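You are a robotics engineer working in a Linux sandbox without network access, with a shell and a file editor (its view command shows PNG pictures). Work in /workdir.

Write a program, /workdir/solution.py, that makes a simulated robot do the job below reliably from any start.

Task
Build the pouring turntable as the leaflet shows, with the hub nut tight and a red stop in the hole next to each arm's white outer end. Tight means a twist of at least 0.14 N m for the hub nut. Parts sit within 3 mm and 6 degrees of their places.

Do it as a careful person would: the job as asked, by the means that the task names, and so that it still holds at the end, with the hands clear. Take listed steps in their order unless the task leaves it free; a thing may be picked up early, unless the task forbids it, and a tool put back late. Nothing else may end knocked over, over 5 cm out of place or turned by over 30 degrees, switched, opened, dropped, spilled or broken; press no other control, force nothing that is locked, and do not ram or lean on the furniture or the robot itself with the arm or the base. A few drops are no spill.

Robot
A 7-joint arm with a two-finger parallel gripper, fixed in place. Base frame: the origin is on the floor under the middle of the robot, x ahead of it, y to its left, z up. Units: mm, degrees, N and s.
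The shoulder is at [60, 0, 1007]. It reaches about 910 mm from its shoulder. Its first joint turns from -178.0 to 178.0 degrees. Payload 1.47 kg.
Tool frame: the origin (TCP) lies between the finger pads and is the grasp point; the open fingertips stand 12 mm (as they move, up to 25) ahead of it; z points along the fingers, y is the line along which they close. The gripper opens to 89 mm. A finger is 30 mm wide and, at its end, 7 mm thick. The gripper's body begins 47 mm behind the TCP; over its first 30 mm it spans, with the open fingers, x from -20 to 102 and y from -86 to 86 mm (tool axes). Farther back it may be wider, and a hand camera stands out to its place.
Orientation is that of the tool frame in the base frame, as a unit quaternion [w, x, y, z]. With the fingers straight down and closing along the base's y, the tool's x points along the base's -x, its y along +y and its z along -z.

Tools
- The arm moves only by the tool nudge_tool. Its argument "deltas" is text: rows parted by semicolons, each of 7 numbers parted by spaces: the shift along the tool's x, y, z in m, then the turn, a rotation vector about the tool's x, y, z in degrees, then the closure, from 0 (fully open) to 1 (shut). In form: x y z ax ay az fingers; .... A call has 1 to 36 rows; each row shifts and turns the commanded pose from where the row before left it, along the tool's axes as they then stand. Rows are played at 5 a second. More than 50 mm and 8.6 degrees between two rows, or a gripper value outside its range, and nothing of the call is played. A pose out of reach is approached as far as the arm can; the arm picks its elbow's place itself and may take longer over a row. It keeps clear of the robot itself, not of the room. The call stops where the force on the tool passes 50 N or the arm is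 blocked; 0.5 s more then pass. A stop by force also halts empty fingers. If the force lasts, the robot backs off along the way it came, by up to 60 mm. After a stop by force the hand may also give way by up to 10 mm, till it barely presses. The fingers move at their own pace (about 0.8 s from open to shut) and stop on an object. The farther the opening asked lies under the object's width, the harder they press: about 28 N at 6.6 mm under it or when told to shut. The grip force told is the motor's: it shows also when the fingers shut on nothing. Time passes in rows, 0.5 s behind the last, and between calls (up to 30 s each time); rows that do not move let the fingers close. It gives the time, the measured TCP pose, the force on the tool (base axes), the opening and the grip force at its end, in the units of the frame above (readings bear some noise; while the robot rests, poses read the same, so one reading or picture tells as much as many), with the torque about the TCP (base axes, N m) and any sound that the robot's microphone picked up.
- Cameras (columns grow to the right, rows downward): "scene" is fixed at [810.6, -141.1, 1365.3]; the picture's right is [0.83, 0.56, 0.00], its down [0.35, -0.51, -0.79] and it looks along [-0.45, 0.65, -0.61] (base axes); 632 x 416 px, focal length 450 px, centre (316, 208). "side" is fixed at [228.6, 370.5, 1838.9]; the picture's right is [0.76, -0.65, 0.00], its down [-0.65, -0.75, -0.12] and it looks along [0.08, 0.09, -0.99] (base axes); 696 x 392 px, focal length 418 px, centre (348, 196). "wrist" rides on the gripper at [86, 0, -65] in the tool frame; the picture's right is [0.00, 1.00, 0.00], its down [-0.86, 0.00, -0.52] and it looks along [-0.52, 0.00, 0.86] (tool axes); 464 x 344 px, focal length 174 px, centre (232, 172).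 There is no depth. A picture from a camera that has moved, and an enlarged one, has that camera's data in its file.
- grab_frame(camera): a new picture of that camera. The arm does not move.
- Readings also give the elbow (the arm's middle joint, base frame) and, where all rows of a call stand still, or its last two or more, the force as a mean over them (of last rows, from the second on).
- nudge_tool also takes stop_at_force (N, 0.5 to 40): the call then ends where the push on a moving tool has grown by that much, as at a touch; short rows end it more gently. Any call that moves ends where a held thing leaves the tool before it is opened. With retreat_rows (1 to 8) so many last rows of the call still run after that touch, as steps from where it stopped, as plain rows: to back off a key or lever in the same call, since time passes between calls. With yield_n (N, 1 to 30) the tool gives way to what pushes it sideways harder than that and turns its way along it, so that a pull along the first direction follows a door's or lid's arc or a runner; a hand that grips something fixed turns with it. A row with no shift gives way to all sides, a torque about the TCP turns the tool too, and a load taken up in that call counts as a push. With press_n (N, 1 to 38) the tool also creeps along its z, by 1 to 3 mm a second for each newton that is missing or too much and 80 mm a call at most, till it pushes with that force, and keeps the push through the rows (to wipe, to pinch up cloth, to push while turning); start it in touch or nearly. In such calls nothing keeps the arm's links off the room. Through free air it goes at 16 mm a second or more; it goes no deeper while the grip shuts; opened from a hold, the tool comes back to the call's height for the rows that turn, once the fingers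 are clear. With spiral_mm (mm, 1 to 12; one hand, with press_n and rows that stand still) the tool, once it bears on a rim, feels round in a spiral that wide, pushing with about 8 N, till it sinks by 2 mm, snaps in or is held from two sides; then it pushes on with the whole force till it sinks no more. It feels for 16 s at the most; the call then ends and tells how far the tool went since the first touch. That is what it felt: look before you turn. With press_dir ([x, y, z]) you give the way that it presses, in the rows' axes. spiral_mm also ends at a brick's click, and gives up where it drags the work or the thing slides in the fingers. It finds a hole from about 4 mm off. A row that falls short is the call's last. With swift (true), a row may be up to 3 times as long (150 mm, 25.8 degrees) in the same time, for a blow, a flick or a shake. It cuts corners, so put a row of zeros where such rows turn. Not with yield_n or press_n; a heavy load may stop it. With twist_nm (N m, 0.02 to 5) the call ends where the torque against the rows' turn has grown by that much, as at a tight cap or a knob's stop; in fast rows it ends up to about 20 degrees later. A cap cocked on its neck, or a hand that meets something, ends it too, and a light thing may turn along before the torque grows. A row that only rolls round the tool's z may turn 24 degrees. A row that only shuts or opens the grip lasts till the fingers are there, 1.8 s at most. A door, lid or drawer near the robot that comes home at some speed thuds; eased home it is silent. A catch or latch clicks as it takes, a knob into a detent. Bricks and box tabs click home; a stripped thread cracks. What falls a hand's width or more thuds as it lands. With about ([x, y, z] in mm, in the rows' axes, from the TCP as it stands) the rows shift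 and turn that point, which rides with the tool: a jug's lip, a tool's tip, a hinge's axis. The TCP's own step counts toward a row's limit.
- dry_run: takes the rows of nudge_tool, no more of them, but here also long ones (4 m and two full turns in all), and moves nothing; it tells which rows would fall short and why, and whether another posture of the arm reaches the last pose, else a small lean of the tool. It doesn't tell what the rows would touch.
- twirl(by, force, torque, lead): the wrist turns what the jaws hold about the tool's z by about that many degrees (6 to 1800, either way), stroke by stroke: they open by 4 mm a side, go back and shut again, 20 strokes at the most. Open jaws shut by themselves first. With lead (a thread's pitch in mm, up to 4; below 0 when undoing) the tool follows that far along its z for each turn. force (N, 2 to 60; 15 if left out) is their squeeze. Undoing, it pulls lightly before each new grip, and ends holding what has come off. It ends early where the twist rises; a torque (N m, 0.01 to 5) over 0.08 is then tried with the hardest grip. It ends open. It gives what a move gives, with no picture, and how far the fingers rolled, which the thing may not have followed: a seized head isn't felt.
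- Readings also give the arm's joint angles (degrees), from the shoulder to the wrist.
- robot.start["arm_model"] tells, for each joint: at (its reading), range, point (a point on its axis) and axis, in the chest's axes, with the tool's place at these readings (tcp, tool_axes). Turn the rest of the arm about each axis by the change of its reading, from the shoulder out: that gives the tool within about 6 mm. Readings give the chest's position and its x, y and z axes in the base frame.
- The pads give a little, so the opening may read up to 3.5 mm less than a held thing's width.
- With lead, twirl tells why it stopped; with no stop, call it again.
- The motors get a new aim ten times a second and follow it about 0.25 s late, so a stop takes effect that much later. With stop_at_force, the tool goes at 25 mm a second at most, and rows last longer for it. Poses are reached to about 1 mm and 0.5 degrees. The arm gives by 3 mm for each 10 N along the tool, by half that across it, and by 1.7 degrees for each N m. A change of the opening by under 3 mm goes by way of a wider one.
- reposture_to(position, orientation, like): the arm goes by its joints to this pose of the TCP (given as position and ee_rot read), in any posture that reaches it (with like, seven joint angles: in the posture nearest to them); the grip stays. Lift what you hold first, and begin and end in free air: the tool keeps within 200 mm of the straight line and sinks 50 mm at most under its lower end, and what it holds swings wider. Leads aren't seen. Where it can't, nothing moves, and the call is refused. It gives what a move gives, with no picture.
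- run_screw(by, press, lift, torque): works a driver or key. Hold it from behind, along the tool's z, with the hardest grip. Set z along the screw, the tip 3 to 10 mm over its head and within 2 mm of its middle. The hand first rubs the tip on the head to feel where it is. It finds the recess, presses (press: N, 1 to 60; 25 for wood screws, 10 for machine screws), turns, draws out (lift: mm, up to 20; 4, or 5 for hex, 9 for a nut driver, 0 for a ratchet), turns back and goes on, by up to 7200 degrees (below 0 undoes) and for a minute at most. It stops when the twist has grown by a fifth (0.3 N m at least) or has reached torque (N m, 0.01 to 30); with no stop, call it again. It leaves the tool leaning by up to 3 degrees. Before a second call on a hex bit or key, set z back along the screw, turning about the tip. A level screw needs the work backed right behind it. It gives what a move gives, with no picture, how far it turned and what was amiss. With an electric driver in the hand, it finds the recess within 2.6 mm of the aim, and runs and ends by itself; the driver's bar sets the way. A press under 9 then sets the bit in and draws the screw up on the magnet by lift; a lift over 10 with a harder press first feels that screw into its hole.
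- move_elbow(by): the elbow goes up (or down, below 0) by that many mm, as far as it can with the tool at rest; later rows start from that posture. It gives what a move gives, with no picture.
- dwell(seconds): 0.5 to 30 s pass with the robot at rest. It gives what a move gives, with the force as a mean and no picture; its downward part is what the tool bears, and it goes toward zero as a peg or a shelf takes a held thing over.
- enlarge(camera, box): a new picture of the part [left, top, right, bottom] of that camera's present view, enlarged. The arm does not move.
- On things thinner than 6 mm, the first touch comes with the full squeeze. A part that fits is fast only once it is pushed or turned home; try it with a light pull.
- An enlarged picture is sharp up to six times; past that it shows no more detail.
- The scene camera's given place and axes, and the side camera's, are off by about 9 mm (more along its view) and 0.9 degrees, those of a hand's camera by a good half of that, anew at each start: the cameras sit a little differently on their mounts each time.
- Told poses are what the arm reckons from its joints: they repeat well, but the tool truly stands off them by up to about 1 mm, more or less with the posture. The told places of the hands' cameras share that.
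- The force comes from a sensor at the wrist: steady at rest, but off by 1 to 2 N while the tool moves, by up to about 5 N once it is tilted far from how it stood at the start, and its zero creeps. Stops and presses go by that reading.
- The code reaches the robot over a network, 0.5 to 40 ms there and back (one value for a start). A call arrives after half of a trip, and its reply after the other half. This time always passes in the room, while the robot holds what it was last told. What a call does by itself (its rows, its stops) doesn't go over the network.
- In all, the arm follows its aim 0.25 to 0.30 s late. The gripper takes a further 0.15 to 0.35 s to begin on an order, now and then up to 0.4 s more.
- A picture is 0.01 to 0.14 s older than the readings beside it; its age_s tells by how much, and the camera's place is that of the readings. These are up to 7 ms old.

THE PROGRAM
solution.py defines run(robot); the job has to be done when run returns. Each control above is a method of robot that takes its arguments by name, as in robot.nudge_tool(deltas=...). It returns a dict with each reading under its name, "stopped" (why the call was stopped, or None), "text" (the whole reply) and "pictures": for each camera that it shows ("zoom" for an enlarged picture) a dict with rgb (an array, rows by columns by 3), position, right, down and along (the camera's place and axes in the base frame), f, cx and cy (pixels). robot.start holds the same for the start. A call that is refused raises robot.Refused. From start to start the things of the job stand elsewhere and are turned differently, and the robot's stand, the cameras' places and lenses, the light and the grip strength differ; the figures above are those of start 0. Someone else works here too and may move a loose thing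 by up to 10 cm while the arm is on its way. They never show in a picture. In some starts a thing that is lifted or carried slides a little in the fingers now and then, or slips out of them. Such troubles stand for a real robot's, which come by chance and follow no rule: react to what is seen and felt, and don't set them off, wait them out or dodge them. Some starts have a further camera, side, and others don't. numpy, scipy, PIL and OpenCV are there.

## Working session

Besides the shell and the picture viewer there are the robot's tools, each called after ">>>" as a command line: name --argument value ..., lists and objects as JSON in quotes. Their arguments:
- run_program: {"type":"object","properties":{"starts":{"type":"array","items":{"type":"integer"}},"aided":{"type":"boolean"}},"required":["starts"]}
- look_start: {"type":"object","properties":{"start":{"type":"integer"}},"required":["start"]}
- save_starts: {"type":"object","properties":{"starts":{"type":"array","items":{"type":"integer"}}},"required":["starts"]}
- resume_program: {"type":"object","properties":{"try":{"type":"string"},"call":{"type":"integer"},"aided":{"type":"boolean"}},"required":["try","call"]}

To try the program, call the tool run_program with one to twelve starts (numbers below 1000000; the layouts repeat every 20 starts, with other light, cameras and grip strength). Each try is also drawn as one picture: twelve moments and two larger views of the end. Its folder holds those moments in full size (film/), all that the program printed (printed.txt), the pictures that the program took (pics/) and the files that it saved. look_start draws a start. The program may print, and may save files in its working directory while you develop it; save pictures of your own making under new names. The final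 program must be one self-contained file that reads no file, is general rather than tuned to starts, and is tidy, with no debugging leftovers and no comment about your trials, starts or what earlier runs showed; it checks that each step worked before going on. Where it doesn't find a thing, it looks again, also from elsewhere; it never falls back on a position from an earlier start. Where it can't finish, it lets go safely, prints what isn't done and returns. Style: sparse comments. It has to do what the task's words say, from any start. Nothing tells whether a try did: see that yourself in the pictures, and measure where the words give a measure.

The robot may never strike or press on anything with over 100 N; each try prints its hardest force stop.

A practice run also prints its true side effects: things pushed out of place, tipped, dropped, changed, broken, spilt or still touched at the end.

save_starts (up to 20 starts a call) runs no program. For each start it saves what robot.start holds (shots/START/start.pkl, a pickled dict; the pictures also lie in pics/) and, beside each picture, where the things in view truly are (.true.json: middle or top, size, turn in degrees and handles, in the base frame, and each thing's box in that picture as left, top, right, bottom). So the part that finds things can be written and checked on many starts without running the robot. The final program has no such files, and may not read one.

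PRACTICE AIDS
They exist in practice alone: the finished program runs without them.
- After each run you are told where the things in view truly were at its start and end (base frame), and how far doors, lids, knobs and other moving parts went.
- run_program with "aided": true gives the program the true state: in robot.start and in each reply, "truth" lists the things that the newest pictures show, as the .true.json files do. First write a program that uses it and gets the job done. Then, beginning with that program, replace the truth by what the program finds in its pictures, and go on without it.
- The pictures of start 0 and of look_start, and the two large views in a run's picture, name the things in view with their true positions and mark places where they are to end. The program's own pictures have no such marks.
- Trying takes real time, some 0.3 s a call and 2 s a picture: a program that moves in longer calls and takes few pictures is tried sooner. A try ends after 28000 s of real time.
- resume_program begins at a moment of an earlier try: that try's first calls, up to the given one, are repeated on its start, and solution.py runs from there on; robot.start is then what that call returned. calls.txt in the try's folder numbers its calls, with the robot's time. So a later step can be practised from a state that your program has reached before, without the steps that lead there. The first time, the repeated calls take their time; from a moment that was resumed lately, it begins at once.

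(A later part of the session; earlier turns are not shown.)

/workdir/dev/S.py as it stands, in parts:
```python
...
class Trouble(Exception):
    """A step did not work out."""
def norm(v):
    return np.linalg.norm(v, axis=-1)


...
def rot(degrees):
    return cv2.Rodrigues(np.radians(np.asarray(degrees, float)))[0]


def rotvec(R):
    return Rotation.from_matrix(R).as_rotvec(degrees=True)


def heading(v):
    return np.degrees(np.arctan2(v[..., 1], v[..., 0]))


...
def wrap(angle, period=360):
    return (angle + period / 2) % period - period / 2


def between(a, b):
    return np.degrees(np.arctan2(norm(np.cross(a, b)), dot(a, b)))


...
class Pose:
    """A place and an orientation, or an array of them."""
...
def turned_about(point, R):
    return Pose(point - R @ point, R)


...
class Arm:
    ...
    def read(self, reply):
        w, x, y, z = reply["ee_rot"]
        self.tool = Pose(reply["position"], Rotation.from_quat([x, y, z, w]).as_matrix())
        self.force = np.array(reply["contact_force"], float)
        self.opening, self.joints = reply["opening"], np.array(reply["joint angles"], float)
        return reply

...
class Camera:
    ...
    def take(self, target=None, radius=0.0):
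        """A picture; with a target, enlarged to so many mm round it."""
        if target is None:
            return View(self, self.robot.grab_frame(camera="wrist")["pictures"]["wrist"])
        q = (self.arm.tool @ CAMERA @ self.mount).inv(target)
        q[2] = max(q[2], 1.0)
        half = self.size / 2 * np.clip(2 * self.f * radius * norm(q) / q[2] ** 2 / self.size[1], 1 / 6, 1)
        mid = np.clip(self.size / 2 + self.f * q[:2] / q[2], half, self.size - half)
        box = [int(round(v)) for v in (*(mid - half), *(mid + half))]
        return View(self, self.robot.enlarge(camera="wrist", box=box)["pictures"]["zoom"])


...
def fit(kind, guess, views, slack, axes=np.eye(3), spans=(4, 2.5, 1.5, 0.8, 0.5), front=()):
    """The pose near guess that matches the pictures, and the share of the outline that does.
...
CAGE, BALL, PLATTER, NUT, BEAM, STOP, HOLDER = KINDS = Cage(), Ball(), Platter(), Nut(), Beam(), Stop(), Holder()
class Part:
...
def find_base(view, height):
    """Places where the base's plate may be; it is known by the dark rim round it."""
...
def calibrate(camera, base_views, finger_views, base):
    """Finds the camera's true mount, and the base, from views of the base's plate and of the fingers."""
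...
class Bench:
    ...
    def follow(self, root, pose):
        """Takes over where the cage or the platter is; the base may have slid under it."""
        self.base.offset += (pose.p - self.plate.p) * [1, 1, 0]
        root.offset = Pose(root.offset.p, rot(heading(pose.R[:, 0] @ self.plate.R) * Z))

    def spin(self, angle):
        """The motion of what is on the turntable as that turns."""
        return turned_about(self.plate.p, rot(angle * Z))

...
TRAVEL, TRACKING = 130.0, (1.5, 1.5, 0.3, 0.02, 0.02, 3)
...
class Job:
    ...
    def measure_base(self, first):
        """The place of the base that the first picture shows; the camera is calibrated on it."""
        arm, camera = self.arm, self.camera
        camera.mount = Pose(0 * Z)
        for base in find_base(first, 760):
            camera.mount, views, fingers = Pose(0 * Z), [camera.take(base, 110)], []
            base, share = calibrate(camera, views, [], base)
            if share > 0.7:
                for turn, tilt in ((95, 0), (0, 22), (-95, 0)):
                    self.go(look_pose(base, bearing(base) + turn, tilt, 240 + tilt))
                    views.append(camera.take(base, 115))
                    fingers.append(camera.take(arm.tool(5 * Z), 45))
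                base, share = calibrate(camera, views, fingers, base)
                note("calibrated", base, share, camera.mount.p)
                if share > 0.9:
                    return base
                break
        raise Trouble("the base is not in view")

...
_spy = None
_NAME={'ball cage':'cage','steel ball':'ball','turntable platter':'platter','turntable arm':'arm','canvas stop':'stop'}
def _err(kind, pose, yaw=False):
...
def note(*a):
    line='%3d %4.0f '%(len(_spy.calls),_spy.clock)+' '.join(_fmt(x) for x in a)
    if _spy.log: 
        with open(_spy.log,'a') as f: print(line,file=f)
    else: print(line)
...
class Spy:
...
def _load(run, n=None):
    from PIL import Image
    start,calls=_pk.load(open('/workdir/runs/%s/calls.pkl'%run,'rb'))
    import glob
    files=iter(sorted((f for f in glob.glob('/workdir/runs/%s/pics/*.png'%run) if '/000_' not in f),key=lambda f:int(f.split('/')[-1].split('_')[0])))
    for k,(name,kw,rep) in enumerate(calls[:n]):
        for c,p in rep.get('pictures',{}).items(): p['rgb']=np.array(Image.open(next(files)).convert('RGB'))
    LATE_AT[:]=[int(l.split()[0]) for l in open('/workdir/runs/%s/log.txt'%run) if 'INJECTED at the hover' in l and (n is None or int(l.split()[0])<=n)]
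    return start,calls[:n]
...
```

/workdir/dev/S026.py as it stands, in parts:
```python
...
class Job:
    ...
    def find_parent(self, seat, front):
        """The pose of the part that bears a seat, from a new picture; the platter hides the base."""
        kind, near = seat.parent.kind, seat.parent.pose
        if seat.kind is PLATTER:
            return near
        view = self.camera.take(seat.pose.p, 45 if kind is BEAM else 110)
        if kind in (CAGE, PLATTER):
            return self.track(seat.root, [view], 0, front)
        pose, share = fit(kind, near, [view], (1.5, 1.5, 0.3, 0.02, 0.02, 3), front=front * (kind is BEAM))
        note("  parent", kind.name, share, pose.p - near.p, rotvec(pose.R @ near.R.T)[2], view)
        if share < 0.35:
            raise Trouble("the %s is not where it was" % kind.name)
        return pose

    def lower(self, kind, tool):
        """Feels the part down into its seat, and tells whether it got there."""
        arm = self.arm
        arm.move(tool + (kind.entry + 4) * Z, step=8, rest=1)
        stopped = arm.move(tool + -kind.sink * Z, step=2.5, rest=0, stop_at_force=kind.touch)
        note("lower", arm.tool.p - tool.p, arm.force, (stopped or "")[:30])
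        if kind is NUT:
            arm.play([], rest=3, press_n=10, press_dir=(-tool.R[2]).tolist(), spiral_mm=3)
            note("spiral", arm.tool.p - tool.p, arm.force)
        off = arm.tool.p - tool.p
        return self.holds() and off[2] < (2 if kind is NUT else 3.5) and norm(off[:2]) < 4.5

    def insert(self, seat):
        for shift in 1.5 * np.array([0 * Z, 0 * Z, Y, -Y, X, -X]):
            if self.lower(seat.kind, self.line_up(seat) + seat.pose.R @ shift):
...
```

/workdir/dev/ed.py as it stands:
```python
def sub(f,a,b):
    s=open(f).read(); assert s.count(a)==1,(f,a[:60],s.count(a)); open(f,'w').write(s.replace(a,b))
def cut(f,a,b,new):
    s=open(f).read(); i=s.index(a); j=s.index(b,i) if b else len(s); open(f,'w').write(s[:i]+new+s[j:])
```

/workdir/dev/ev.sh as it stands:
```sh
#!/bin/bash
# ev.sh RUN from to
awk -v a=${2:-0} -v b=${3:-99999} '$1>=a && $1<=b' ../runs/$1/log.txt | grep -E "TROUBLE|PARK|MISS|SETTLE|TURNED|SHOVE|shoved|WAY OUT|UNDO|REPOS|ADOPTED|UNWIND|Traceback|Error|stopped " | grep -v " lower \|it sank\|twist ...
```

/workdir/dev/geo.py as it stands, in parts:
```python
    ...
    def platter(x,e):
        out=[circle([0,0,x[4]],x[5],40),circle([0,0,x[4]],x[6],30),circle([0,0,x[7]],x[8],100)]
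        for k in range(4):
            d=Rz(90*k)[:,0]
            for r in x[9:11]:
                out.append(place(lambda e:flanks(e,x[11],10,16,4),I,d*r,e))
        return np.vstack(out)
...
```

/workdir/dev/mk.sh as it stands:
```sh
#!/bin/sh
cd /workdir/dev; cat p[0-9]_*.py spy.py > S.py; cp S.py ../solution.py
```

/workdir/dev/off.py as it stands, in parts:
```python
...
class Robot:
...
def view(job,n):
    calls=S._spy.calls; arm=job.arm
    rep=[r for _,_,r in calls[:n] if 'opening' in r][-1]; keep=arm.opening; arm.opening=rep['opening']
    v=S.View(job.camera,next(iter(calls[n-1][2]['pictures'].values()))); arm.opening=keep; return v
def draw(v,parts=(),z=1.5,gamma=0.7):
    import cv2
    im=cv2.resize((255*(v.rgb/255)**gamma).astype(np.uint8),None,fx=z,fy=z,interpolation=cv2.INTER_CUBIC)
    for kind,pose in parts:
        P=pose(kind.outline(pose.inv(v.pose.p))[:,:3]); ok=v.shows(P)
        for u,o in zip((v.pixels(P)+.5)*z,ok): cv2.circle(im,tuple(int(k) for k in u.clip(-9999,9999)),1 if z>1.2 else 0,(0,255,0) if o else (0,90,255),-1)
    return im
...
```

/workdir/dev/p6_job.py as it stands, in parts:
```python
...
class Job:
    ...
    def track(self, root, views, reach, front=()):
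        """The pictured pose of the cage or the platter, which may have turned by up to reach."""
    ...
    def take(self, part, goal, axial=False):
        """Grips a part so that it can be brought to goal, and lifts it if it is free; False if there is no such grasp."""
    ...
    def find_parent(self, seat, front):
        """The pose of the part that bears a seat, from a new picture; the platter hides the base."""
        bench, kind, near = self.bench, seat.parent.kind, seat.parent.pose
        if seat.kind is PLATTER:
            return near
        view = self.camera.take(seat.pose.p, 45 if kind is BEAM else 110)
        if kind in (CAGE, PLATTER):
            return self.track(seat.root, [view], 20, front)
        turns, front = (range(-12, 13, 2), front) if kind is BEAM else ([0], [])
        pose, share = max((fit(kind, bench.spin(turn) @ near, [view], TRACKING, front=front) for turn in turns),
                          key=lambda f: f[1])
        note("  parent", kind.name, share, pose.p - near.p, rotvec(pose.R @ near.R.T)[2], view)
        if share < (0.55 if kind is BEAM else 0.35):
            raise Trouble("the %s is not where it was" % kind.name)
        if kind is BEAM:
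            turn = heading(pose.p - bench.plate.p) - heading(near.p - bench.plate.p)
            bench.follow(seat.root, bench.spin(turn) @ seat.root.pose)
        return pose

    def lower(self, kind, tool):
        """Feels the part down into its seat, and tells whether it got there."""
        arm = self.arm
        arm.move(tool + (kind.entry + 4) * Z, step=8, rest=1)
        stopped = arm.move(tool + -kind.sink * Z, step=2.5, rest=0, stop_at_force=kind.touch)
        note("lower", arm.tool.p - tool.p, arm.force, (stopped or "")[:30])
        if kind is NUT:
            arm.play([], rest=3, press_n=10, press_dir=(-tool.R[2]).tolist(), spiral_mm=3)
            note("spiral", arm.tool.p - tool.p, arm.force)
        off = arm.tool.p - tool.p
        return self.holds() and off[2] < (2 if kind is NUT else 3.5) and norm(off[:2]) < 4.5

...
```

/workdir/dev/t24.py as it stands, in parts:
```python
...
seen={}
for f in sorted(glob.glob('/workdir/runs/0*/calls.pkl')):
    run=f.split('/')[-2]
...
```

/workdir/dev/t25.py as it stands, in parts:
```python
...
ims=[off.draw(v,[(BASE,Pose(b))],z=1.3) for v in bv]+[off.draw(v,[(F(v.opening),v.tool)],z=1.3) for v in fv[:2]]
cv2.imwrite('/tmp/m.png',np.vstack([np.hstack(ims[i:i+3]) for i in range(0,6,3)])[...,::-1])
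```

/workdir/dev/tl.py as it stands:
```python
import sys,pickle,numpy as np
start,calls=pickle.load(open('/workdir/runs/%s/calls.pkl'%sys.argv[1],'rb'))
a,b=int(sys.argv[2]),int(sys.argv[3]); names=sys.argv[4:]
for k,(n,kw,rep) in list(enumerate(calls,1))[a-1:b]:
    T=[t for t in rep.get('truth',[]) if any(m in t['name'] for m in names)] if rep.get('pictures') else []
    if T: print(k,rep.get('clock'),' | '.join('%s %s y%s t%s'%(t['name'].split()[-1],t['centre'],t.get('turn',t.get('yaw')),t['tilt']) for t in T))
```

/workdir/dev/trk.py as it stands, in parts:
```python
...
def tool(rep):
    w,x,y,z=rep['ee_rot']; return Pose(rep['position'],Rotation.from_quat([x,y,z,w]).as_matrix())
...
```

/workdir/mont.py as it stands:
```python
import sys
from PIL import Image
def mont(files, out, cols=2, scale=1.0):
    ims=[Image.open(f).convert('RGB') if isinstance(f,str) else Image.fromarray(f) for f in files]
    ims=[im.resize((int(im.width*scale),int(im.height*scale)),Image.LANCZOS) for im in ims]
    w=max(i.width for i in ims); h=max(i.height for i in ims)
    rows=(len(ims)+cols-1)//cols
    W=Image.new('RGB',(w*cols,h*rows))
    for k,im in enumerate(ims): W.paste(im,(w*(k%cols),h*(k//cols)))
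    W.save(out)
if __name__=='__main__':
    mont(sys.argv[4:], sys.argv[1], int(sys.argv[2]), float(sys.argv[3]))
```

```bash
cd /workdir/dev; cat > t26.py <<'E'
import off,S,sys,cv2,numpy as np,time
from S import *
run='026_start34'
start,past=S._load(run,482); S._spy=S.Spy(off.Robot(),log='/tmp/x.txt',past=past,start=start); job=S.Job(S._spy); S._spy.calls=list(past)
job.camera.mount=Pose([3.2,-5.8,1.4],rot([.3,.4,-.2]))
plate=np.array([459.8,559.2,761.9])
near=Pose([520.3,616,788.9],rot(43.6*Z))
for n,z in((474,835),(480,834)):
    v=off.view(job,n); front=[Part(STOP,Pose([549,644,z-17]))]
    t=time.time()
    for turn in range(-12,13,2):
        p,s=fit(BEAM,turned_about(plate,rot(turn*Z))@near,[v],TRACKING,front=front)
        print(n,turn,'%.2f'%s,p.p,heading(p.R[:,0]))
    print(time.time()-t)
E
python t26.py
```

```text
474 -12 0.05 [530.1 604.1 788.9] 30.151535686290377
474 -10 0.06 [530.9 604.2 788.9] 36.116588007597606
474 -8 0.10 [528.6 604.7 788.9] 35.44116415225812
474 -6 0.25 [527.1 608.4 788.9] 39.994369610614
474 -4 0.30 [525.5 610.3 789. ] 41.174025519669584
474 -2 0.88 [522.3 614.2 789.1] 42.210210144600566
474 0 0.42 [518.9 618.  788.9] 41.46614488649313
474 2 0.42 [516.8 620.4 788.9] 41.759296318097256
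474 4 0.45 [515.7 621.7 788.9] 41.563035597820864
474 6 0.17 [516.6 619.3 789. ] 52.35836956743192
474 8 0.42 [505.  629.8 788.9] 43.225157149971686
474 10 0.41 [504.9 629.9 789. ] 43.12390462456591
474 12 0.09 [506.3 627.6 788.9] 55.48386019191982
0.1724257469177246
480 -12 0.03 [531.  602.2 788.9] 31.815377387133484
480 -10 0.03 [528.7 603.9 788.9] 34.74432976847708
480 -8 0.00 [527.6 607.  788.9] 35.6
480 -6 0.21 [528.1 610.  788.9] 38.98704908321132
480 -4 0.19 [525.9 612.8 788.9] 38.73544076363307
480 -2 0.72 [523.5 615.6 788.6] 41.164302522092825
480 0 0.13 [524.  614.8 788.9] 51.7830360979853
480 2 0.33 [518.2 621.6 788.9] 41.10305004413655
480 4 0.14 [519.6 619.2 788.9] 51.43256263628566
480 6 0.24 [516.3 620.  788.9] 51.633850393824034
480 8 0.26 [507.2 627.5 788.9] 45.8972671099685
480 10 0.12 [509.5 625.9 789. ] 51.21626341397683
480 12 0.07 [506.4 628.1 788.9] 56.15371770066979
0.16314482688903809
```

```bash
cd /workdir/runs; python - <<'E'
import glob,re,numpy as np,collections
C=collections.Counter();N=collections.Counter()
for f in sorted(glob.glob('0[12]*/log.txt')):
    if f<'014': continue
    L=open(f).read().split('\n'); kind=None
    for i,l in enumerate(L):
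        if 'inhand' in l: kind=l.split('inhand')[1].split()[0]
        if ' lower ' in l: N[kind]+=1
        if 'MISS' in l: C[kind]+=1; print(f[:11],kind,L[i-1].strip()[:90])
print(C,N)
E
```

```text
015_start15 platter 205  266 lower [-0.1 -0.2 28.7] [-0.3 -0.8 -1.9] stopped in row 10: the force o
016_start24 arm 382  750 lower [ 0.2  0.7 12.3] [ 0.1 -0.7  0.6] stopped in row 4: the force on
016_start24 arm 388  755 lower [ 0.2  0.1 12.3] [ 0.2 -0.4  0.8] stopped in row 5: the force on
016_start24 arm 394  760 lower [ 0.1 -0.3 12.2] [-0.1 -0.4  0.8] stopped in row 4: the force on
016_start24 arm 400  766 lower [ 0.6  0.6 12.2] [ 0.2 -0.4  0.7] stopped in row 5: the force on
017_start27 arm 544 1063 lower [ 0.2  0.7 16.1] [-1.3 -0.8  0.5] stopped in row 3: the force on
017_start28 stop 643 1200 lower [0.1 0.2 4.9] [-0.3 -0.2 -0.1] stopped in row 6: the force on
017_start30 arm 401  816 lower [ 0.9  0.7 12.2] [0.2 0.2 0.9] stopped in row 4: the force on
017_start30 arm 407  821 lower [ 0.6  1.  12.3] [0.3 0.  0.9] stopped in row 4: the force on
017_start30 arm 413  826 lower [ 0.2 -0.  10.1] [0.2 0.  0.1] stopped in row 4: the force on
017_start30 arm 419  832 lower [-0.1 -0.6 11.4] [ 0.5 -0.8  0.6] stopped in row 4: the force on
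017_start30 arm 425  837 lower [ 0.4  0.4 10.7] [ 0.2 -0.7  0. ] stopped in row 4: the force on
017_start30 arm 431  842 lower [ 0.3  0.2 12.4] [ 0.4 -0.1  0.7] stopped in row 4: the force on
017_start39 platter 200  303 lower [-0.7  0.   4.1] [ 0.  -0.1  0. ] stopped in row 19: the force o
024_start31 arm 345  718 lower [ 0.5  0.9 14.8] [0.2 0.2 0.8] stopped in row 3: the force on
024_start31 arm 351  724 lower [ 1.2  0.5 14.5] [0.3 0.6 0.8] stopped in row 3: the force on
024_start31 arm 357  729 lower [ 1.5  0.4 14.9] [0.  2.4 0.3] stopped in row 4: the force on
024_start31 arm 363  734 lower [ 0.2  0.5 14.7] [0.1 0.2 0.8] stopped in row 3: the force on
024_start31 arm 369  739 lower [ 0.4 -0.2 14.6] [-0.1  0.3  0.8] stopped in row 3: the force on
024_start31 arm 375  744 lower [ 0.7  0.7 14.8] [-0.2  1.2  1.2] stopped in row 3: the force on
024_start31 arm 449  868 lower [-0.4  0.3 14.5] [0.2 0.5 0.1] stopped in row 3: the force on
024_start31 arm 455  872 lower [-0.9 -0.1 14.6] [-1.4  0.5  0.8] stopped in row 2: the force on
024_start31 arm 461  877 lower [-0.5  1.  14.4] [-0.6  0.2  0.5] stopped in row 3: the force on
024_start31 arm 467  882 lower [ 0.1  0.1 14.3] [-0.6  0.1  0.9] stopped in row 3: the force on
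024_start31 arm 473  888 lower [ 0.4  0.  14.8] [0.2 0.1 0.2] stopped in row 3: the force on
024_start31 arm 479  894 lower [-0.9 -0.5  5.2] [-0.8  0.3  0.8] stopped in row 8: the force on
024_start35 arm 362  724 lower [-0.2  0.5 10.5] [ 0.3 -0.3 -0.7] stopped in row 5: the force on
025_start25 arm 320  666 lower [ 0.9  1.4 13.3] [0.5 0.4 1.2] stopped in row 4: the force on
025_start25 arm 326  672 lower [ 0.1  0.2 11. ] [0.2 0.  1. ] stopped in row 5: the force on
025_start35 platter 271  414 lower [ 0.9  0.1 40.3] [-0.1 -1.   0.1] stopped in row 6: the force on
025_start35 platter 280  422 lower [ 1.2 -0.2 41.4] [ 0.3 -0.9 -0.4] stopped in row 6: the force on
025_start35 platter 285  428 lower [ 0.4  0.  41.6] [ 0.5 -0.8 -0.4] stopped in row 6: the force on
025_start35 platter 290  434 lower [ 0.5  0.7 41.4] [ 0.  -0.6 -0.5] stopped in row 6: the force on
025_start35 platter 295  440 lower [ 1.2  0.5 41.3] [ 0.8 -0.8 -0.2] stopped in row 6: the force on
025_start35 platter 300  445 lower [ 0.6  0.1 41.7] [ 0.3 -0.5 -0.1] stopped in row 6: the force on
025_start38 stop 565 1050 lower [-0.5 -0.1  6.9] [-0.5 -0.2 -0.2] stopped in row 5: the force on
025_start38 stop 571 1056 lower [-0.6  0.2  7.6] [-0.8 -0.5  0.1] stopped in row 5: the force on
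025_start38 stop 619 1148 lower [-0.2 -0.4  6.9] [-0.5 -0.2 -0.6] stopped in row 5: the force on
025_start38 stop 625 1154 lower [-0.1  0.2  7.3] [-0.5 -0.2 -0.5] stopped in row 5: the force on
026_start34 stop 476  935 lower [ 0.6 -0.3  3.6] [0.1 0.7 0.8] stopped in row 6: the force on
Counter({'arm': 26, 'platter': 8, 'stop': 6}) Counter({'ball': 360, 'arm': 206, 'stop': 168, 'platter': 58, 'cage': 51, 'hub': 45})
```

```bash
cd /workdir/dev; awk '$1>=550 && $1<=690' ../runs/025_start38/log.txt | grep -v "  sits" | cut -c1-170; python tl.py 025_start38 560 575 stop arm | cut -c1-420
```

```text
553 1030 inspect stop:98(e1 t89/90) [245.  401.9 742.3]
553 1030 plan stop 3.18 29 [-10.    0.   23.5] 40.00 [351.8 -79.9  49.4 148.9]
555 1035 pregrasp stop 0.96 [-0.1  0.3  0.3] [ 0.  -0.4  0.3] <pic 555>
558 1040 gripped 15.90 [-0.6 -0.3  0.5]
558 1040 WAY OUT [-9.4  3.4  0. ]
562 1048 inhand stop 0.77 [-1.5 -0.1  0.7] [-0.4  1.   0.4] <pic 562>
563 1048   parent arm 0.94 [ 0.5  0.7 -0.1] 0.28 <pic 563>
565 1050 lower [-0.5 -0.1  6.9] [-0.5 -0.2 -0.2] stopped in row 5: the force on
565 1050 MISS
568 1053 inhand stop 0.75 [-1.   0.1  0.9] [ 0.1 -0.1 -0.1] <pic 568>
569 1053   parent arm 0.96 [-0.1  1.8 -0.2] -0.27 <pic 569>
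571 1056 lower [-0.6  0.2  7.6] [-0.8 -0.5  0.1] stopped in row 5: the force on
571 1056 MISS
574 1058 inhand stop 0.60 [-1.  -0.1  1. ] [-0.2  0.5  0.2] <pic 574>
575 1058   parent arm 0.29 [-0.4 -4.4  0.6] 3.42 <pic 575>
575 1058 TROUBLE the arm is not where it was
575 1058 PARK [154.  532.4 773.3] 48.61 90.00
579 1067   down [-0.1  0.5 -0.4] [-0.5 -0.2  0.7]
586 1077 inspect stop:99(e2 t93/90) [154.  532.4 742.3]
589 1081 AGAIN 0.59 [-0.2  0.6 -0. ] <pic 589>
593 1096 track platter 0.56 [-0.1  0.5 -0.1] -0.52 yaw_err -0.2 <pic 591>
595 1106 SETTLE [ 0.1  0.  -1.8]
600 1117 track platter 0.73 [-0.1 -0.4 -0.3] 0.05 yaw_err -0.2 <pic 598>
600 1117 audit xxxxxxxxxxxxxxxxx.
604 1125 inspect  [351.5 445.2 742.3]
608 1129 inspect stop:99(e3 t95/90) [163.8 531.5 742.3]
608 1129 plan stop 3.02 29 [-10.    0.   23.5] 40.00 [529.6 -53.   75.9 141.4]
610 1135 pregrasp stop 0.94 [-0.4  0.  -2.7] [1.2 5.9 0.1] <pic 610>
613 1140 gripped 15.50 [-0.5  0.   0.1]
616 1146 inhand stop 0.57 [-0.  -0.   1.6] [-0.6  1.4  0.5] <pic 616>
617 1146   parent arm 0.95 [ 0.3  1.1 -0.3] -0.25 <pic 617>
619 1148 lower [-0.2 -0.4  6.9] [-0.5 -0.2 -0.6] stopped in row 5: the force on
619 1148 MISS
622 1151 inhand stop 0.76 [-1.2 -0.   1.2] [-0.1  0.   0.1] <pic 622>
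623 1151   parent arm 0.95 [ 0.1  1.5 -0.2] -0.66 <pic 623>
625 1154 lower [-0.1  0.2  7.3] [-0.5 -0.2 -0.5] stopped in row 5: the force on
625 1154 MISS
628 1156 inhand stop 0.62 [-0.9  0.   0.8] [-0.   0.2  0. ] <pic 628>
629 1156   parent arm 0.97 [-0.   1.5 -0.3] -0.94 <pic 629>
631 1160 lower [ 0.3 -0.3  0.3] [-0.7 -0.6 -0.5] 
634 1163 track platter 0.70 [ 0.5  1.2 -0.5] -0.34 yaw_err -0.5 <pic 634>
639 1177 track platter 0.67 [-0.4 -0.7 -0.2] -0.02 yaw_err -0.5 <pic 636>
639 1177 audit xxxxxxxxxxxxxxxxxx
562 None arm [320.0, 368.0, 795.0] y-112.0 t0 | stop [400.0, 558.0, 807.0] y-151.0 t0 | arm [275.0, 476.0, 795.0] y159.0 t0 | stop [465.0, 397.0, 807.0] y-103.0 t0 | arm [428.0, 412.0, 795.0] y-23.0 t0 | stop [238.0, 491.0, 807.0] y83.0 t0 | arm [384.0, 521.0, 795.0] y66.0 t0 | stop [304.0, 332.0, 835.0] y-160.0 t0
563 None arm [320.0, 368.0, 795.0] y-112.0 t0 | stop [400.0, 558.0, 807.0] y-151.0 t0 | arm [275.0, 476.0, 795.0] y159.0 t0 | stop [465.0, 397.0, 807.0] y-103.0 t0 | arm [428.0, 412.0, 795.0] y-23.0 t0 | stop [238.0, 491.0, 807.0] y83.0 t0 | arm [384.0, 521.0, 795.0] y66.0 t0 | stop [304.0, 332.0, 835.0] y-160.0 t0
568 None arm [319.0, 369.0, 795.0] y-113.0 t0 | stop [400.0, 558.0, 807.0] y-151.0 t0 | arm [275.0, 477.0, 795.0] y158.0 t0 | stop [464.0, 397.0, 807.0] y-104.0 t0 | arm [427.0, 413.0, 795.0] y-23.0 t0 | stop [238.0, 492.0, 807.0] y83.0 t0 | arm [384.0, 521.0, 795.0] y66.0 t0 | stop [304.0, 332.0, 834.0] y-160.0 t1
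569 None arm [319.0, 369.0, 795.0] y-113.0 t0 | stop [400.0, 558.0, 807.0] y-151.0 t0 | arm [275.0, 477.0, 795.0] y158.0 t0 | stop [464.0, 397.0, 807.0] y-104.0 t0 | arm [427.0, 413.0, 795.0] y-23.0 t0 | stop [238.0, 492.0, 807.0] y83.0 t0 | arm [384.0, 521.0, 795.0] y66.0 t0 | stop [304.0, 332.0, 834.0] y-160.0 t1
574 None arm [318.0, 368.0, 796.0] y-113.0 t6 | stop [400.0, 558.0, 807.0] y-151.0 t0 | arm [275.0, 477.0, 795.0] y158.0 t0 | stop [464.0, 397.0, 807.0] y-104.0 t0 | arm [427.0, 412.0, 795.0] y-23.0 t0 | stop [238.0, 492.0, 807.0] y83.0 t0 | arm [384.0, 521.0, 795.0] y66.0 t0 | stop [304.0, 332.0, 834.0] y-160.0 t1
575 None arm [318.0, 368.0, 796.0] y-113.0 t6 | stop [400.0, 558.0, 807.0] y-151.0 t0 | arm [275.0, 477.0, 795.0] y158.0 t0 | stop [464.0, 397.0, 807.0] y-104.0 t0 | arm [427.0, 412.0, 795.0] y-23.0 t0 | stop [238.0, 492.0, 807.0] y83.0 t0 | arm [384.0, 521.0, 795.0] y66.0 t0 | stop [304.0, 332.0, 834.0] y-160.0 t1
```

```bash
cd /workdir/dev; cat > t27.py <<'E'
import off,S,sys,cv2,numpy as np,time,glob
from S import *
runs=[f.split('/')[-2] for f in sorted(glob.glob('/workdir/runs/0*/calls.pkl')) if f.split('/')[-2]>='017']
for run in runs[int(sys.argv[1])::2]:
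    L=open('/workdir/runs/%s/log.txt'%run).read().split('\n')
    P=[int(l.split()[0]) for l in L if 'parent arm' in l]
    if not P: continue
    last=int([l for l in L if 'calibrated' in l][0].split()[0])
    start,past=S._load(run,P[-1]); S._spy=S.Spy(off.Robot(),log='/tmp/x.txt',past=past,start=start); job=S.Job(S._spy); S._spy.calls=list(past)
    V=[off.view(job,k+1) for k,c in enumerate(past[:last]) if c[0] in('grab_frame','enlarge')]
    if len(V)!=8: continue
    bv=[V[1]]+V[2::2]; fv=V[3::2]
    b,s=calibrate(job.camera,bv,fv,calibrate(job.camera,bv[:1],[],find_base(V[0],760)[0])[0])
    out=[]
    for n in P:
        v=off.view(job,n); T=past[n-1][2].get('truth')
        if not T: continue
        st=min((t for t in T if t['name']=='canvas stop'),key=lambda t:norm(v.tool.p-t['centre']))
        a=min((t for t in T if t['name']=='turntable arm'),key=lambda t:norm(np.subtract(st['centre'],t['centre'])))
        near=Pose([*a['centre'][:2],b[2]+27],rot(heading(a['centre']-b)*Z)); front=[Part(STOP,Pose(np.array(st['centre'])-17*Z))]
        pose,share=max((fit(BEAM,turned_about(b,rot(t*Z))@near,[v],TRACKING,front=front) for t in range(-12,13)),key=lambda f:f[1])
        free,more=fit(BEAM,pose,[v],(2,2,2,6,6,3),front=front)
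        out.append('%d:%.2f/%.2f t%.1f(%d)e%.1f'%(n,share,more,between(free.axis,Z),a['tilt'],norm((pose.p-near.p)[:2])))
    print(run,' '.join(out),flush=True)
E
(python t27.py 0 > /tmp/a0.txt 2>&1 &  python t27.py 1 > /tmp/a1.txt 2>&1; wait); cat /tmp/a0.txt /tmp/a1.txt | sort
```

```text
017_start21 542:0.86/0.88 t0.9(0)e0.4 605:0.93/0.93 t0.2(0)e1.5 625:0.96/0.96 t0.3(0)e1.6 691:0.94/0.94 t0.2(0)e1.2
017_start22 662:0.91/0.91 t0.1(0)e0.2 680:0.90/0.91 t0.3(0)e0.8 701:0.94/0.93 t0.2(180)e0.7
017_start27 598:0.87/0.88 t0.2(0)e0.4 708:0.92/0.93 t0.4(0)e0.8 743:0.99/0.99 t0.3(0)e1.4 781:0.93/0.95 t0.1(0)e1.7
017_start28 476:0.75/0.81 t0.4(0)e1.0 641:0.89/0.90 t0.2(0)e1.0 647:0.31/0.38 t1.2(9)e16.4 705:0.95/0.93 t0.2(0)e0.4 725:0.96/0.96 t0.3(0)e0.9 757:0.95/0.96 t0.7(0)e1.1 776:0.93/0.92 t0.2(0)e0.3
017_start30 516:0.93/0.92 t0.2(0)e1.6 608:0.96/0.96 t0.1(0)e1.9 645:0.97/0.98 t0.2(0)e1.4
019_start21 405:0.88/0.93 t0.6(0)e1.1 425:0.92/0.90 t0.2(0)e0.3 444:0.98/0.99 t0.8(0)e1.3 462:0.99/0.99 t0.6(0)e0.9
019_start22 313:0.95/0.95 t0.2(0)e0.6 333:0.97/0.97 t0.2(0)e0.4 354:0.95/0.97 t0.6(0)e0.4 372:1.00/1.00 t0.2(0)e0.7
019_start24 353:0.81/0.81 t0.3(0)e1.9 372:0.96/0.96 t0.2(0)e1.7 390:0.96/0.96 t0.8(0)e1.2 409:0.91/0.95 t0.6(0)e1.6
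023_start24 447:0.90/0.92 t0.4(0)e1.7 465:0.80/0.99 t1.0(0)e1.5 484:0.95/0.96 t0.9(0)e1.7 503:0.99/0.99 t0.6(0)e1.4
023_start36 404:0.94/0.94 t0.3(0)e1.7 425:0.95/0.96 t0.3(0)e2.2 444:0.99/0.99 t0.8(0)e1.6 462:0.94/0.93 t0.8(0)e1.5
023_start39 435:0.88/0.92 t0.3(0)e0.1 453:0.92/0.92 t0.3(0)e0.5 472:0.99/0.98 t0.7(0)e0.4 497:0.97/0.98 t0.7(0)e0.7
023_start46 520:0.81/0.81 t0.7(0)e1.2 542:0.82/0.80 t1.0(0)e1.3 562:0.98/0.98 t0.7(0)e1.2 580:0.97/0.97 t0.7(0)e1.1
024_start26 506:0.82/0.76 t0.2(0)e1.0 528:0.85/0.66 t8.3(0)e0.8 550:0.97/0.98 t0.6(0)e0.4 572:0.98/0.98 t0.6(0)e0.8
024_start32 408:0.94/0.94 t0.5(0)e1.5 427:0.91/0.91 t0.2(0)e1.8 446:0.97/0.97 t0.6(0)e2.0 498:0.98/0.89 t5.5(0)e1.6
024_start33 428:0.89/0.93 t0.2(0)e2.3 446:0.88/0.88 t0.4(0)e1.3 466:0.96/0.97 t0.7(0)e1.7 485:0.96/0.96 t0.6(0)e1.9
024_start35 412:0.90/0.90 t0.2(0)e0.4 469:0.88/0.89 t0.7(0)e0.3 488:0.88/0.85 t0.7(0)e0.8
024_start37 476:0.99/0.99 t0.4(0)e1.0 494:0.82/0.89 t1.3(0)e1.3 512:0.96/0.97 t0.7(0)e1.4 530:0.97/0.97 t0.6(0)e1.2
025_start23 456:0.84/0.84 t0.7(0)e1.2 478:0.87/0.92 t0.5(0)e2.0 500:0.96/0.96 t0.8(0)e1.9 521:0.95/0.95 t0.5(0)e1.7
025_start25 543:0.92/0.90 t0.3(0)e1.1 576:0.90/0.91 t0.3(0)e1.2 598:0.92/0.93 t0.4(0)e1.6 654:0.96/0.96 t0.1(0)e1.8 676:0.97/0.96 t0.5(0)e2.0
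025_start29 526:0.80/0.82 t0.4(0)e1.4 544:0.95/0.96 t0.3(0)e2.0 547:0.93/0.95 t0.3(0)e1.7 609:0.97/0.99 t0.2(0)e1.3 628:0.99/0.99 t0.1(0)e1.8
025_start35 587:0.85/0.84 t0.5(0)e0.2 607:0.88/0.88 t0.2(0)e0.8 643:0.97/0.98 t0.2(0)e0.4 664:0.89/0.85 t0.5(0)e0.5 703:0.97/0.96 t0.1(0)e1.0
025_start38 452:0.93/0.97 t0.5(0)e0.8 471:0.94/0.94 t0.2(0)e0.5 490:0.97/0.98 t0.6(0)e1.0 526:0.96/0.98 t0.2(0)e1.5 563:0.95/0.94 t0.1(0)e1.3 569:0.97/0.95 t0.1(0)e1.6 575:0.30/0.94 t6.2(6)e4.5 617:0.95/0.95 t0.1(0)e1.1 623:0.96/0.96 t0.1(0)e1.6 629:0.97/0.95 t0.0(0)e1.6
026_start20 378:0.88/0.93 t0.8(0)e0.7 400:0.90/0.90 t0.2(0)e0.9 420:0.98/0.98 t0.4(0)e0.9 460:0.96/0.96 t0.1(0)e0.3
026_start31 490:0.83/0.90 t0.9(0)e1.6 508:0.92/0.91 t0.4(0)e0.7 527:0.97/0.97 t0.4(0)e0.5 572:0.92/0.91 t0.2(0)e1.1
026_start34 474:0.82/0.93 t1.3(0)e0.3 480:0.79/0.82 t9.9(11)e2.1 516:0.89/0.93 t0.7(0)e1.1 538:0.94/0.94 t0.2(0)e0.6 560:0.95/0.95 t0.1(0)e0.5
026_start38 539:0.91/0.91 t0.2(0)e1.0 557:0.89/0.66 t2.0(0)e1.1 591:0.90/0.89 t0.1(0)e0.8 613:0.94/0.93 t0.1(0)e0.7 668:0.93/0.93 t0.2(0)e1.4
026_start40 509:0.75/0.57 t5.0(0)e4.3 531:0.87/0.92 t1.2(0)e0.9 534:0.87/0.90 t0.9(0)e1.0 570:0.98/0.97 t0.7(0)e1.5 645:0.94/0.90 t0.3(180)e1.0 648:0.96/0.92 t0.4(180)e1.3 651:0.95/0.95 t0.1(180)e1.3
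026_start42 370:0.94/0.96 t0.2(0)e2.3 390:0.97/0.97 t0.1(0)e1.9 409:0.95/0.95 t0.3(0)e2.4 430:0.98/0.98 t0.3(0)e1.2
026_start44 578:0.91/0.90 t0.8(0)e0.9 597:0.92/0.94 t0.5(0)e0.7 615:0.98/0.98 t0.8(0)e1.1 649:0.87/0.86 t0.8(0)e1.5 695:0.91/0.90 t0.5(0)e0.8
```

```bash
cd /workdir/dev; cat > t28.py <<'E'
import off,S,sys,cv2,numpy as np,time,glob
from S import *
run,n=sys.argv[1],int(sys.argv[2])
L=open('/workdir/runs/%s/log.txt'%run).read().split('\n')
last=int([l for l in L if 'calibrated' in l][0].split()[0])
start,past=S._load(run,n); S._spy=S.Spy(off.Robot(),log='/tmp/x.txt',past=past,start=start); job=S.Job(S._spy); S._spy.calls=list(past)
V=[off.view(job,k+1) for k,c in enumerate(past[:last]) if c[0] in('grab_frame','enlarge')]
bv=[V[1]]+V[2::2]; fv=V[3::2]
b,s=calibrate(job.camera,bv,fv,calibrate(job.camera,bv[:1],[],find_base(V[0],760)[0])[0])
v=off.view(job,n); T=past[n-1][2].get('truth')
st=min((t for t in T if t['name']=='canvas stop'),key=lambda t:norm(v.tool.p-t['centre']))
a=min((t for t in T if t['name']=='turntable arm'),key=lambda t:norm(np.subtract(st['centre'],t['centre'])))
print(b,a,st)
near=Pose([*a['centre'][:2],b[2]+27],rot(heading(a['centre']-b)*Z)); front=[Part(STOP,Pose(np.array(st['centre'])-17*Z))]
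F=[fit(BEAM,turned_about(b,rot(t*Z))@near,[v],TRACKING,front=front) for t in range(-12,13)]
for t,(p,s) in zip(range(-12,13),F): print(t,'%.2f'%s,p.p,'%.1f'%heading(p.R[:,0]))
cv2.imwrite('/tmp/m.png',off.draw(v,[(BEAM,max(F,key=lambda f:f[1])[0])],z=2)[...,::-1])
E
python t28.py 026_start40 509; awk '$1>=505 && $1<=516' ../runs/026_start40/log.txt | cut -c1-170
```

```text
[387.9 558.4 762.1] {'name': 'turntable arm', 'centre': [391.0, 643.0, 795.0], 'size': [104.0, 24.0, 14.0], 'yaw': 89.0, 'tilt': 0, 'foot_top_z': [788.0, 802.0]} {'name': 'canvas stop', 'centre': [390.0, 683.0, 835.0], 'size': [16.0, 16.0, 34.0], 'yaw': 91.0, 'tilt': 0, 'foot_top_z': [817.0, 852.0]}
-12 0.13 [408.6 640.5 789.1] 73.5
-11 0.06 [407.2 642.1 789.1] 77.1
-10 0.06 [406.6 641.9 789.1] 77.4
-9 0.00 [404.2 641.5 789.1] 78.9
-8 0.00 [402.7 641.7 789.1] 79.9
-7 0.00 [401.3 642.  789.1] 80.9
-6 0.17 [401.4 641.3 789.1] 82.8
-5 0.31 [402.6 642.  789.1] 87.8
-4 0.37 [401.1 642.2 789.2] 89.3
-3 0.49 [398.4 642.2 789.1] 89.5
-2 0.49 [398.4 642.2 789.1] 89.4
-1 0.62 [394.4 642.3 789.1] 89.6
0 0.75 [389.7 642.3 789.2] 89.5
1 0.75 [389.7 642.3 789.2] 89.5
2 0.75 [389.7 642.3 789.2] 89.5
3 0.75 [386.7 642.3 789.1] 89.5
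4 0.63 [384.5 642.4 789.1] 89.4
5 0.56 [381.8 642.4 789.1] 89.6
6 0.51 [380.2 642.4 789.1] 89.4
7 0.33 [375.1 642.5 789.2] 89.6
8 0.33 [374.9 642.4 789.1] 89.9
9 0.26 [378.6 641.7 789.2] 95.9
10 0.21 [375.3 641.2 789.1] 100.2
11 0.27 [372.5 641.8 789.2] 97.2
12 0.23 [372.9 641.8 789.1] 97.8
505  946 gripped 16.00 [ 0.2  0.1 -0.7]
508  951 inhand stop 0.70 [ 0.8 -0.   0.3] [-0.   0.3 -0. ] <pic 508>
509  951   parent arm 0.75 [0.1 0.  0.1] 0.63 <pic 509>
511  954 lower [0.4 0.  0.1] [ 0.  -0.3  0.3] 
514  958 track platter 0.72 [0.6 0.2 0.2] 0.50 yaw_err 0.4 <pic 514>
514  958   sits stop 0.95 [ 0.2 -0.2 -1.5] 0.86 <pic 514>
```

View /tmp/m.png

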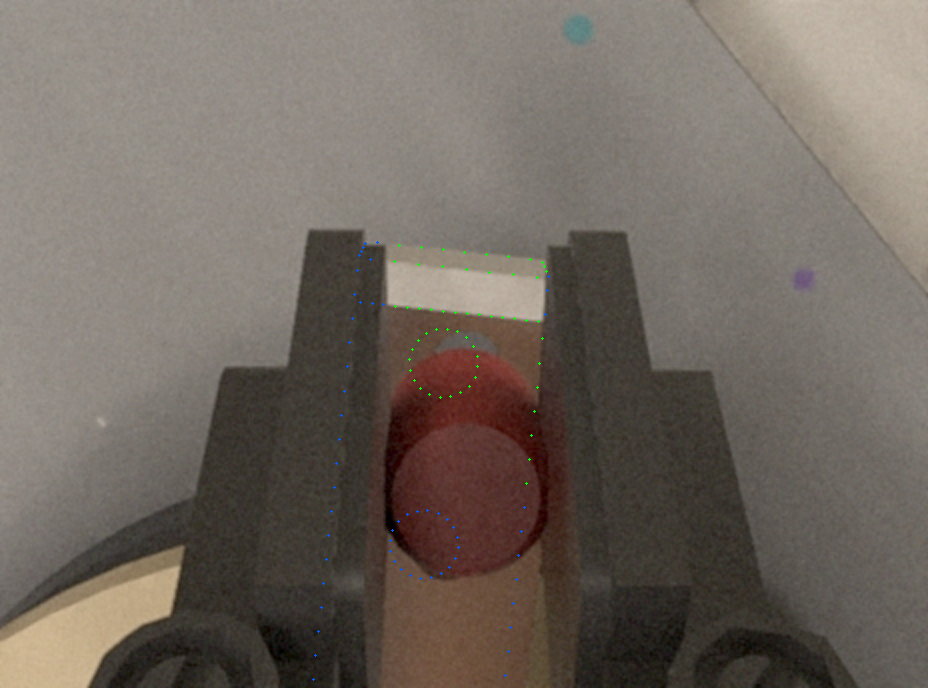

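```bash
cd /workdir/dev; python - <<'E'
from ed import *
cut('p6_job.py','''        bench, kind, near = self.bench, seat.parent.kind, seat.parent.pose
''','''    def lower(self''','''        kind, near = seat.parent.kind, seat.parent.pose
        if seat.kind is PLATTER:
            return near
        view = self.camera.take(seat.pose.p, 45 if kind is BEAM else 110)
        if kind in (CAGE, PLATTER):
            return self.track(seat.root, [view], 20, front)
        pose, share = self.find_arm(near, view, front) if kind is BEAM else fit(kind, near, [view], TRACKING)
        note("  parent", kind.name, share, pose.p - near.p, rotvec(pose.R @ near.R.T)[2], view)
        if share < 0.5:
            raise Trouble("the %s is not where it was" % kind.name)
        return pose

    def find_arm(self, near, view, front):
        """The fit of an arm on the platter, which may have turned a little."""
        bench = self.bench
        fits = (fit(BEAM, bench.spin(turn) @ near, [view], TRACKING, front=front) for turn in range(-12, 13))
        pose, share = max(fits, key=lambda f: f[1] - 0.03 * min(norm(f[0].p - near.p), 4))
        tipped, more = fit(BEAM, pose, [view], (2, 2, 2, 6, 6, 3), front=front)
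        if more > share and between(tipped.axis, Z) > 4:
            raise Trouble("an arm has tipped")
        turn = heading(pose.p - bench.plate.p) - heading(near.p - bench.plate.p)
        if share > 0.5 and abs(wrap(turn)) > 1.5:
            bench.follow(bench.platter, bench.spin(turn) @ bench.platter.pose)
        return pose, share

''')
E
./mk.sh; for r in 31 20 38 40 42 44; do echo == $r; ./ev.sh 026_start$r; done 2>&1 | cut -c1-150
```

```text
== 31
172  246 T INJECTED at the hover, 0 mm off
186  260 ADOPTED platter
218  321 T INJECTED at the hover, 6 mm off
248  374 PARK [466.3 333.1 773.7] 30.00 90.00
269  414 PARK [481.4 343.  769.5] 60.00 0.00
367  744 T INJECTED at the hover, 0 mm off
405  806 T INJECTED at the hover, 2 mm off
437  867 PARK [447.7 378.4 773.1] 8.00 0.00
543 1024 PARK [133.6 537.3 773.4] 10.00 90.00
== 20
 38   48 T INJECTED at the hover, 2 mm off
 49   62 ADOPTED cage
209  311 T INJECTED at the hover, 2 mm off
243  523 T the platter is not where it was
292  602 T INJECTED at the hover, 0 mm off
        x2
416  798 WAY OUT [5. 0. 0.]
437  827 PARK [577.1 222.2 772.9] 0.00 90.00
== 38
 27   34 T the cage has moved
 31   38 T the cage is no longer there
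 49   60 T INJECTED at the hover, 6 mm off
 60   74 ADOPTED cage
202  297 PARK [492.4 316.2 772.2] 0.00 90.00
227  339 T INJECTED at the hover, 0 mm off
239  351 ADOPTED platter
261  406   stopped nudge_tool stopped in row 14: the held thing left the tool; the commanded pose is
261  406 T stopped in row 14: the held thing left the tool; the commanded pose is now the measured o
293  462 PARK [542.9 257.4 772.2] 0.00 0.00
322  503 T INJECTED at the hover, 6 mm off
350  552 T the hub nut has moved
362  576 PARK [528.4 273.6 773.6] 30.00 90.00
382  617 PARK [549.6 240.8 769.4] 60.00 0.00
439  892 T INJECTED at the hover, 0 mm off
559 1075 T INJECTED at the hover, 6 mm off
630 1204 TURNED [-0.7  0.5 -0.4] [-0.9  0.1 -0.4]
635 1216 T there is no grasp on the stop
646 1238 PARK [495.8 312.8 773.7] 0.00 90.00
== 40
 39   48 T INJECTED at the hover, 0 mm off
 50   61 ADOPTED cage
126  189 T the ball has moved
171  248 T the ball is no longer there
        x3
243  356 T INJECTED at the hover, 0 mm off
317  629   stopped nudge_tool stopped in row 1: the held thing left the tool; the commanded pose is 
317  629 T stopped in row 1: the held thing left the tool; the commanded pose is now the measured on
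371  714 T INJECTED at the hover, 0 mm off
402  770   stopped nudge_tool stopped in row 12: the held thing left the tool; the commanded pose is
402  770 T stopped in row 12: the held thing left the tool; the commanded pose is now the measured o
435  822 T INJECTED at the hover, 2 mm off
463  876 PARK [127.3 589.5 776.5] 47.18 45.00
536  986 T INJECTED at the hover, 2 mm off
589 1074 TURNED [-0.3  0.1  0.9] [ 0.2  0.2 -0.6]
595 1087 T there is no grasp on the stop
605 1104 PARK [575.8 221.9 772.1] 0.00 90.00
623 1134 T the stop has moved
628 1141 T the stop is no longer there
664 1200 SETTLE [ 0.3  0.6 -1.3]
== 42
200  284 T INJECTED at the hover, 2 mm off
257  530 T INJECTED at the hover, 0 mm off
        x2
== 44
 39   50 T INJECTED at the hover, 6 mm off
 56   80 PARK [566.8 338.9 775.5] 30.00 0.00
231  343 T INJECTED at the hover, 6 mm off
252  383 PARK [588.3 347.8 779.2] 0.00 0.00
305  473 T INJECTED at the hover, 0 mm off
384  755 T INJECTED at the hover, 2 mm off
418  815 PARK [507.3 380.5 773.7] 32.00 0.00
444  855 T INJECTED at the hover, 2 mm off
472  908 PARK [507.1 380.7 773.7] 32.00 0.00
512  970 T the grip missed the arm
617 1128 T INJECTED at the hover, 0 mm off
658 1188 T the stop is no longer there
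668 1205 PARK [181.1 524.5 772.1] 0.00 90.00
```

```bash
cd /workdir/runs; grep -h "twirl\|UNDO\|UNWIND" 026_start*/log.txt | cut -c1-230; grep -l UNWIND 0*/log.txt; cd ../dev; python tl.py 026_start31 120 175 ball | tail -3 | cut -c1-330; python tl.py 026_start31 560 600 ball | tail -2 | cut -c1-330; awk '$1>=215 && $1<=262' ../runs/026_start20/log.txt | cut -c1-170
```

```text
238  424 twirl [388.4 559.  839.5] : 1060.0 strokes: 7
239  486 twirl [388.4 558.4 835. ] : 900.0 strokes: 6
240  520   stopped twirl the twist at the wrist rose to the torque asked for
240  520 twirl [388.3 558.6 836. ] : 183.0 strokes: 4 stopped: the twist at the wrist rose to the torque asked for
297  538 twirl [317.3 488.1 843.9] : 1060.0 strokes: 7
298  601 twirl [317.4 487.3 840.8] : 900.0 strokes: 6
299  643   stopped twirl the twist at the wrist rose to the torque asked for
299  643 twirl [317.7 487.7 840. ] : 183.0 strokes: 5 stopped: the twist at the wrist rose to the torque asked for
246  460 twirl [459.5 558.6 837.9] : 1070.0 strokes: 7
247  521 twirl [459.6 559.5 835.6] : 900.0 strokes: 6
248  555   stopped twirl the twist at the wrist rose to the torque asked for
248  555 twirl [459.4 558.8 834.8] : 173.0 strokes: 4 stopped: the twist at the wrist rose to the torque asked for
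411  746 twirl [353.3 452.5 845.1] : 1060.0 strokes: 7
412  808 twirl [353.3 452.2 841.9] : 900.0 strokes: 6
413  851   stopped twirl the twist at the wrist rose to the torque asked for
413  851 twirl [353.2 452.3 840.6] : 207.0 strokes: 5 stopped: the twist at the wrist rose to the torque asked for
271  468 twirl [388.8 558.1 839.4] : 1070.0 strokes: 7
272  530 twirl [389.1 558.7 837.3] : 890.0 strokes: 6
273  564   stopped twirl the twist at the wrist rose to the torque asked for
273  564 twirl [389.1 558.6 836.1] : 208.0 strokes: 4 stopped: the twist at the wrist rose to the torque asked for
232  401 twirl [316.9 487.6 841.7] : 1090.0 strokes: 7
233  463 twirl [317.  487.1 837.8] : 900.0 strokes: 6
234  488   stopped twirl the twist at the wrist rose to the torque asked for
234  488 twirl [316.9 488.  836.6] : 132.0 strokes: 3 stopped: the twist at the wrist rose to the torque asked for
335  588 twirl [388.5 488.7 839.4] : 1080.0 strokes: 7
336  650 twirl [389.4 488.9 836.5] : 900.0 strokes: 6
337  684   stopped twirl the twist at the wrist rose to the torque asked for
337  684 twirl [388.5 488.5 835.7] : 182.0 strokes: 4 stopped: the twist at the wrist rose to the torque asked for
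025_start29/log.txt
164 None cage [319.0, 488.0, 769.0] y105.0 t0 | ball [270.0, 440.0, 770.0] y-138.0 t2 | ball [254.0, 505.0, 770.0] y-117.0 t1 | ball [384.0, 470.0, 770.0] y60.0 t8 | ball [337.0, 423.0, 770.0] y-106.0 t39 | ball [367.0, 536.0, 770.0] y6.0 t0 | ball [301.0, 553.0, 770.0] y130.0 t4
170 None cage [319.0, 488.0, 769.0] y105.0 t0 | ball [270.0, 440.0, 770.0] y-138.0 t2 | ball [254.0, 505.0, 770.0] y-117.0 t1 | ball [384.0, 470.0, 770.0] y60.0 t8 | ball [337.0, 423.0, 770.0] y-106.0 t39 | ball [367.0, 536.0, 770.0] y6.0 t0 | ball [301.0, 553.0, 770.0] y130.0 t4
175 None cage [319.0, 488.0, 769.0] y105.0 t0 | ball [270.0, 439.0, 770.0] y-138.0 t4 | ball [253.0, 505.0, 770.0] y-117.0 t2 | ball [384.0, 470.0, 770.0] y60.0 t9 | ball [336.0, 423.0, 770.0] y-106.0 t38 | ball [367.0, 536.0, 770.0] y6.0 t2 | ball [301.0, 553.0, 770.0] y130.0 t4
579 None cage [318.0, 488.0, 769.0] y105.0 t0 | ball [269.0, 439.0, 770.0] y-138.0 t6 | ball [253.0, 505.0, 770.0] y-117.0 t5 | ball [384.0, 470.0, 770.0] y60.0 t9 | ball [336.0, 423.0, 770.0] y-107.0 t37 | ball [366.0, 536.0, 770.0] y6.0 t1 | ball [300.0, 553.0, 770.0] y130.0 t5
582 None cage [318.0, 488.0, 769.0] y105.0 t0 | ball [269.0, 439.0, 770.0] y-138.0 t6 | ball [253.0, 505.0, 770.0] y-117.0 t5 | ball [384.0, 470.0, 770.0] y60.0 t9 | ball [336.0, 423.0, 770.0] y-107.0 t37 | ball [366.0, 536.0, 770.0] y6.0 t1 | ball [300.0, 553.0, 770.0] y130.0 t5
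216  314 survey hub :94(t2 z77) arm:99(e2) arm:97(e2) arm:94(e3) arm:57(e9) stop:97(e2 t88/90) stop:91(e2) stop:87(e0) stop:84(e2)
218  319 AGAIN 0.85 [-0.5  0.1  0. ] <pic 218>
222  333 track platter 0.82 [ 0. -0.  0.] -0.09 yaw_err -0.1 <pic 220>
222  333 audit xxxxxxxxx.........
227  340 inspect hub :82(t1 z77) arm:92(e2) stop:97(e2 t90/90) stop:92(e2) stop:84(e2 t5/0) [390.3 558.3 742.9]
231  350 inspect hub :80(t1 z77) stop:97(e2 t89/90) stop:97(e2) [389.4 558.5 742.9]
231  350 plan hub nut 0.01 43 [ 0.   0.  12.7] 0.00 [579.7  -1.5  61.5   5.6]
233  355 pregrasp hub nut 0.86 [-0.3  0.2 -0. ] [1.2 1.  0.2] <pic 233>
236  360 gripped 28.40 [ 1.  -0.7  0.1]
238  424 twirl [388.4 559.  839.5] : 1060.0 strokes: 7
239  486 twirl [388.4 558.4 835. ] : 900.0 strokes: 6
240  520   stopped twirl the twist at the wrist rose to the torque asked for
240  520 twirl [388.3 558.6 836. ] : 183.0 strokes: 4 stopped: the twist at the wrist rose to the torque asked for
243  523 track platter 0.27 [-0.2  0.5  0.2] -5.00 yaw_err -27.1 <pic 243>
243  523 TROUBLE the platter is not where it was
246  526 AGAIN 0.42 [ 0.1  0.4 -0. ] <pic 246>
252  542 track platter 0.88 [0.  0.4 0.2] 21.93 yaw_err -0.2 <pic 249>
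252  542   sits hub nut 0.81 [-0.6 -0.   0.3] 0.24 <pic 249>
252  542 audit xxxxxxxxxx........
256  549 inspect arm:93(e2) stop:97(e2) stop:96(e2 t89/90) stop:84(e2 t5/0) [390.3 558.8 742.9]
261  556 inspect arm:95(e2) arm:95(e2) arm:94(e2) arm:90(e2) [ 95.3 676.7 742.9]
261  556 plan arm 0.35 37 [10.   0.  23.4] 0.00 [578.6   0.8  53.4  43. ]
```

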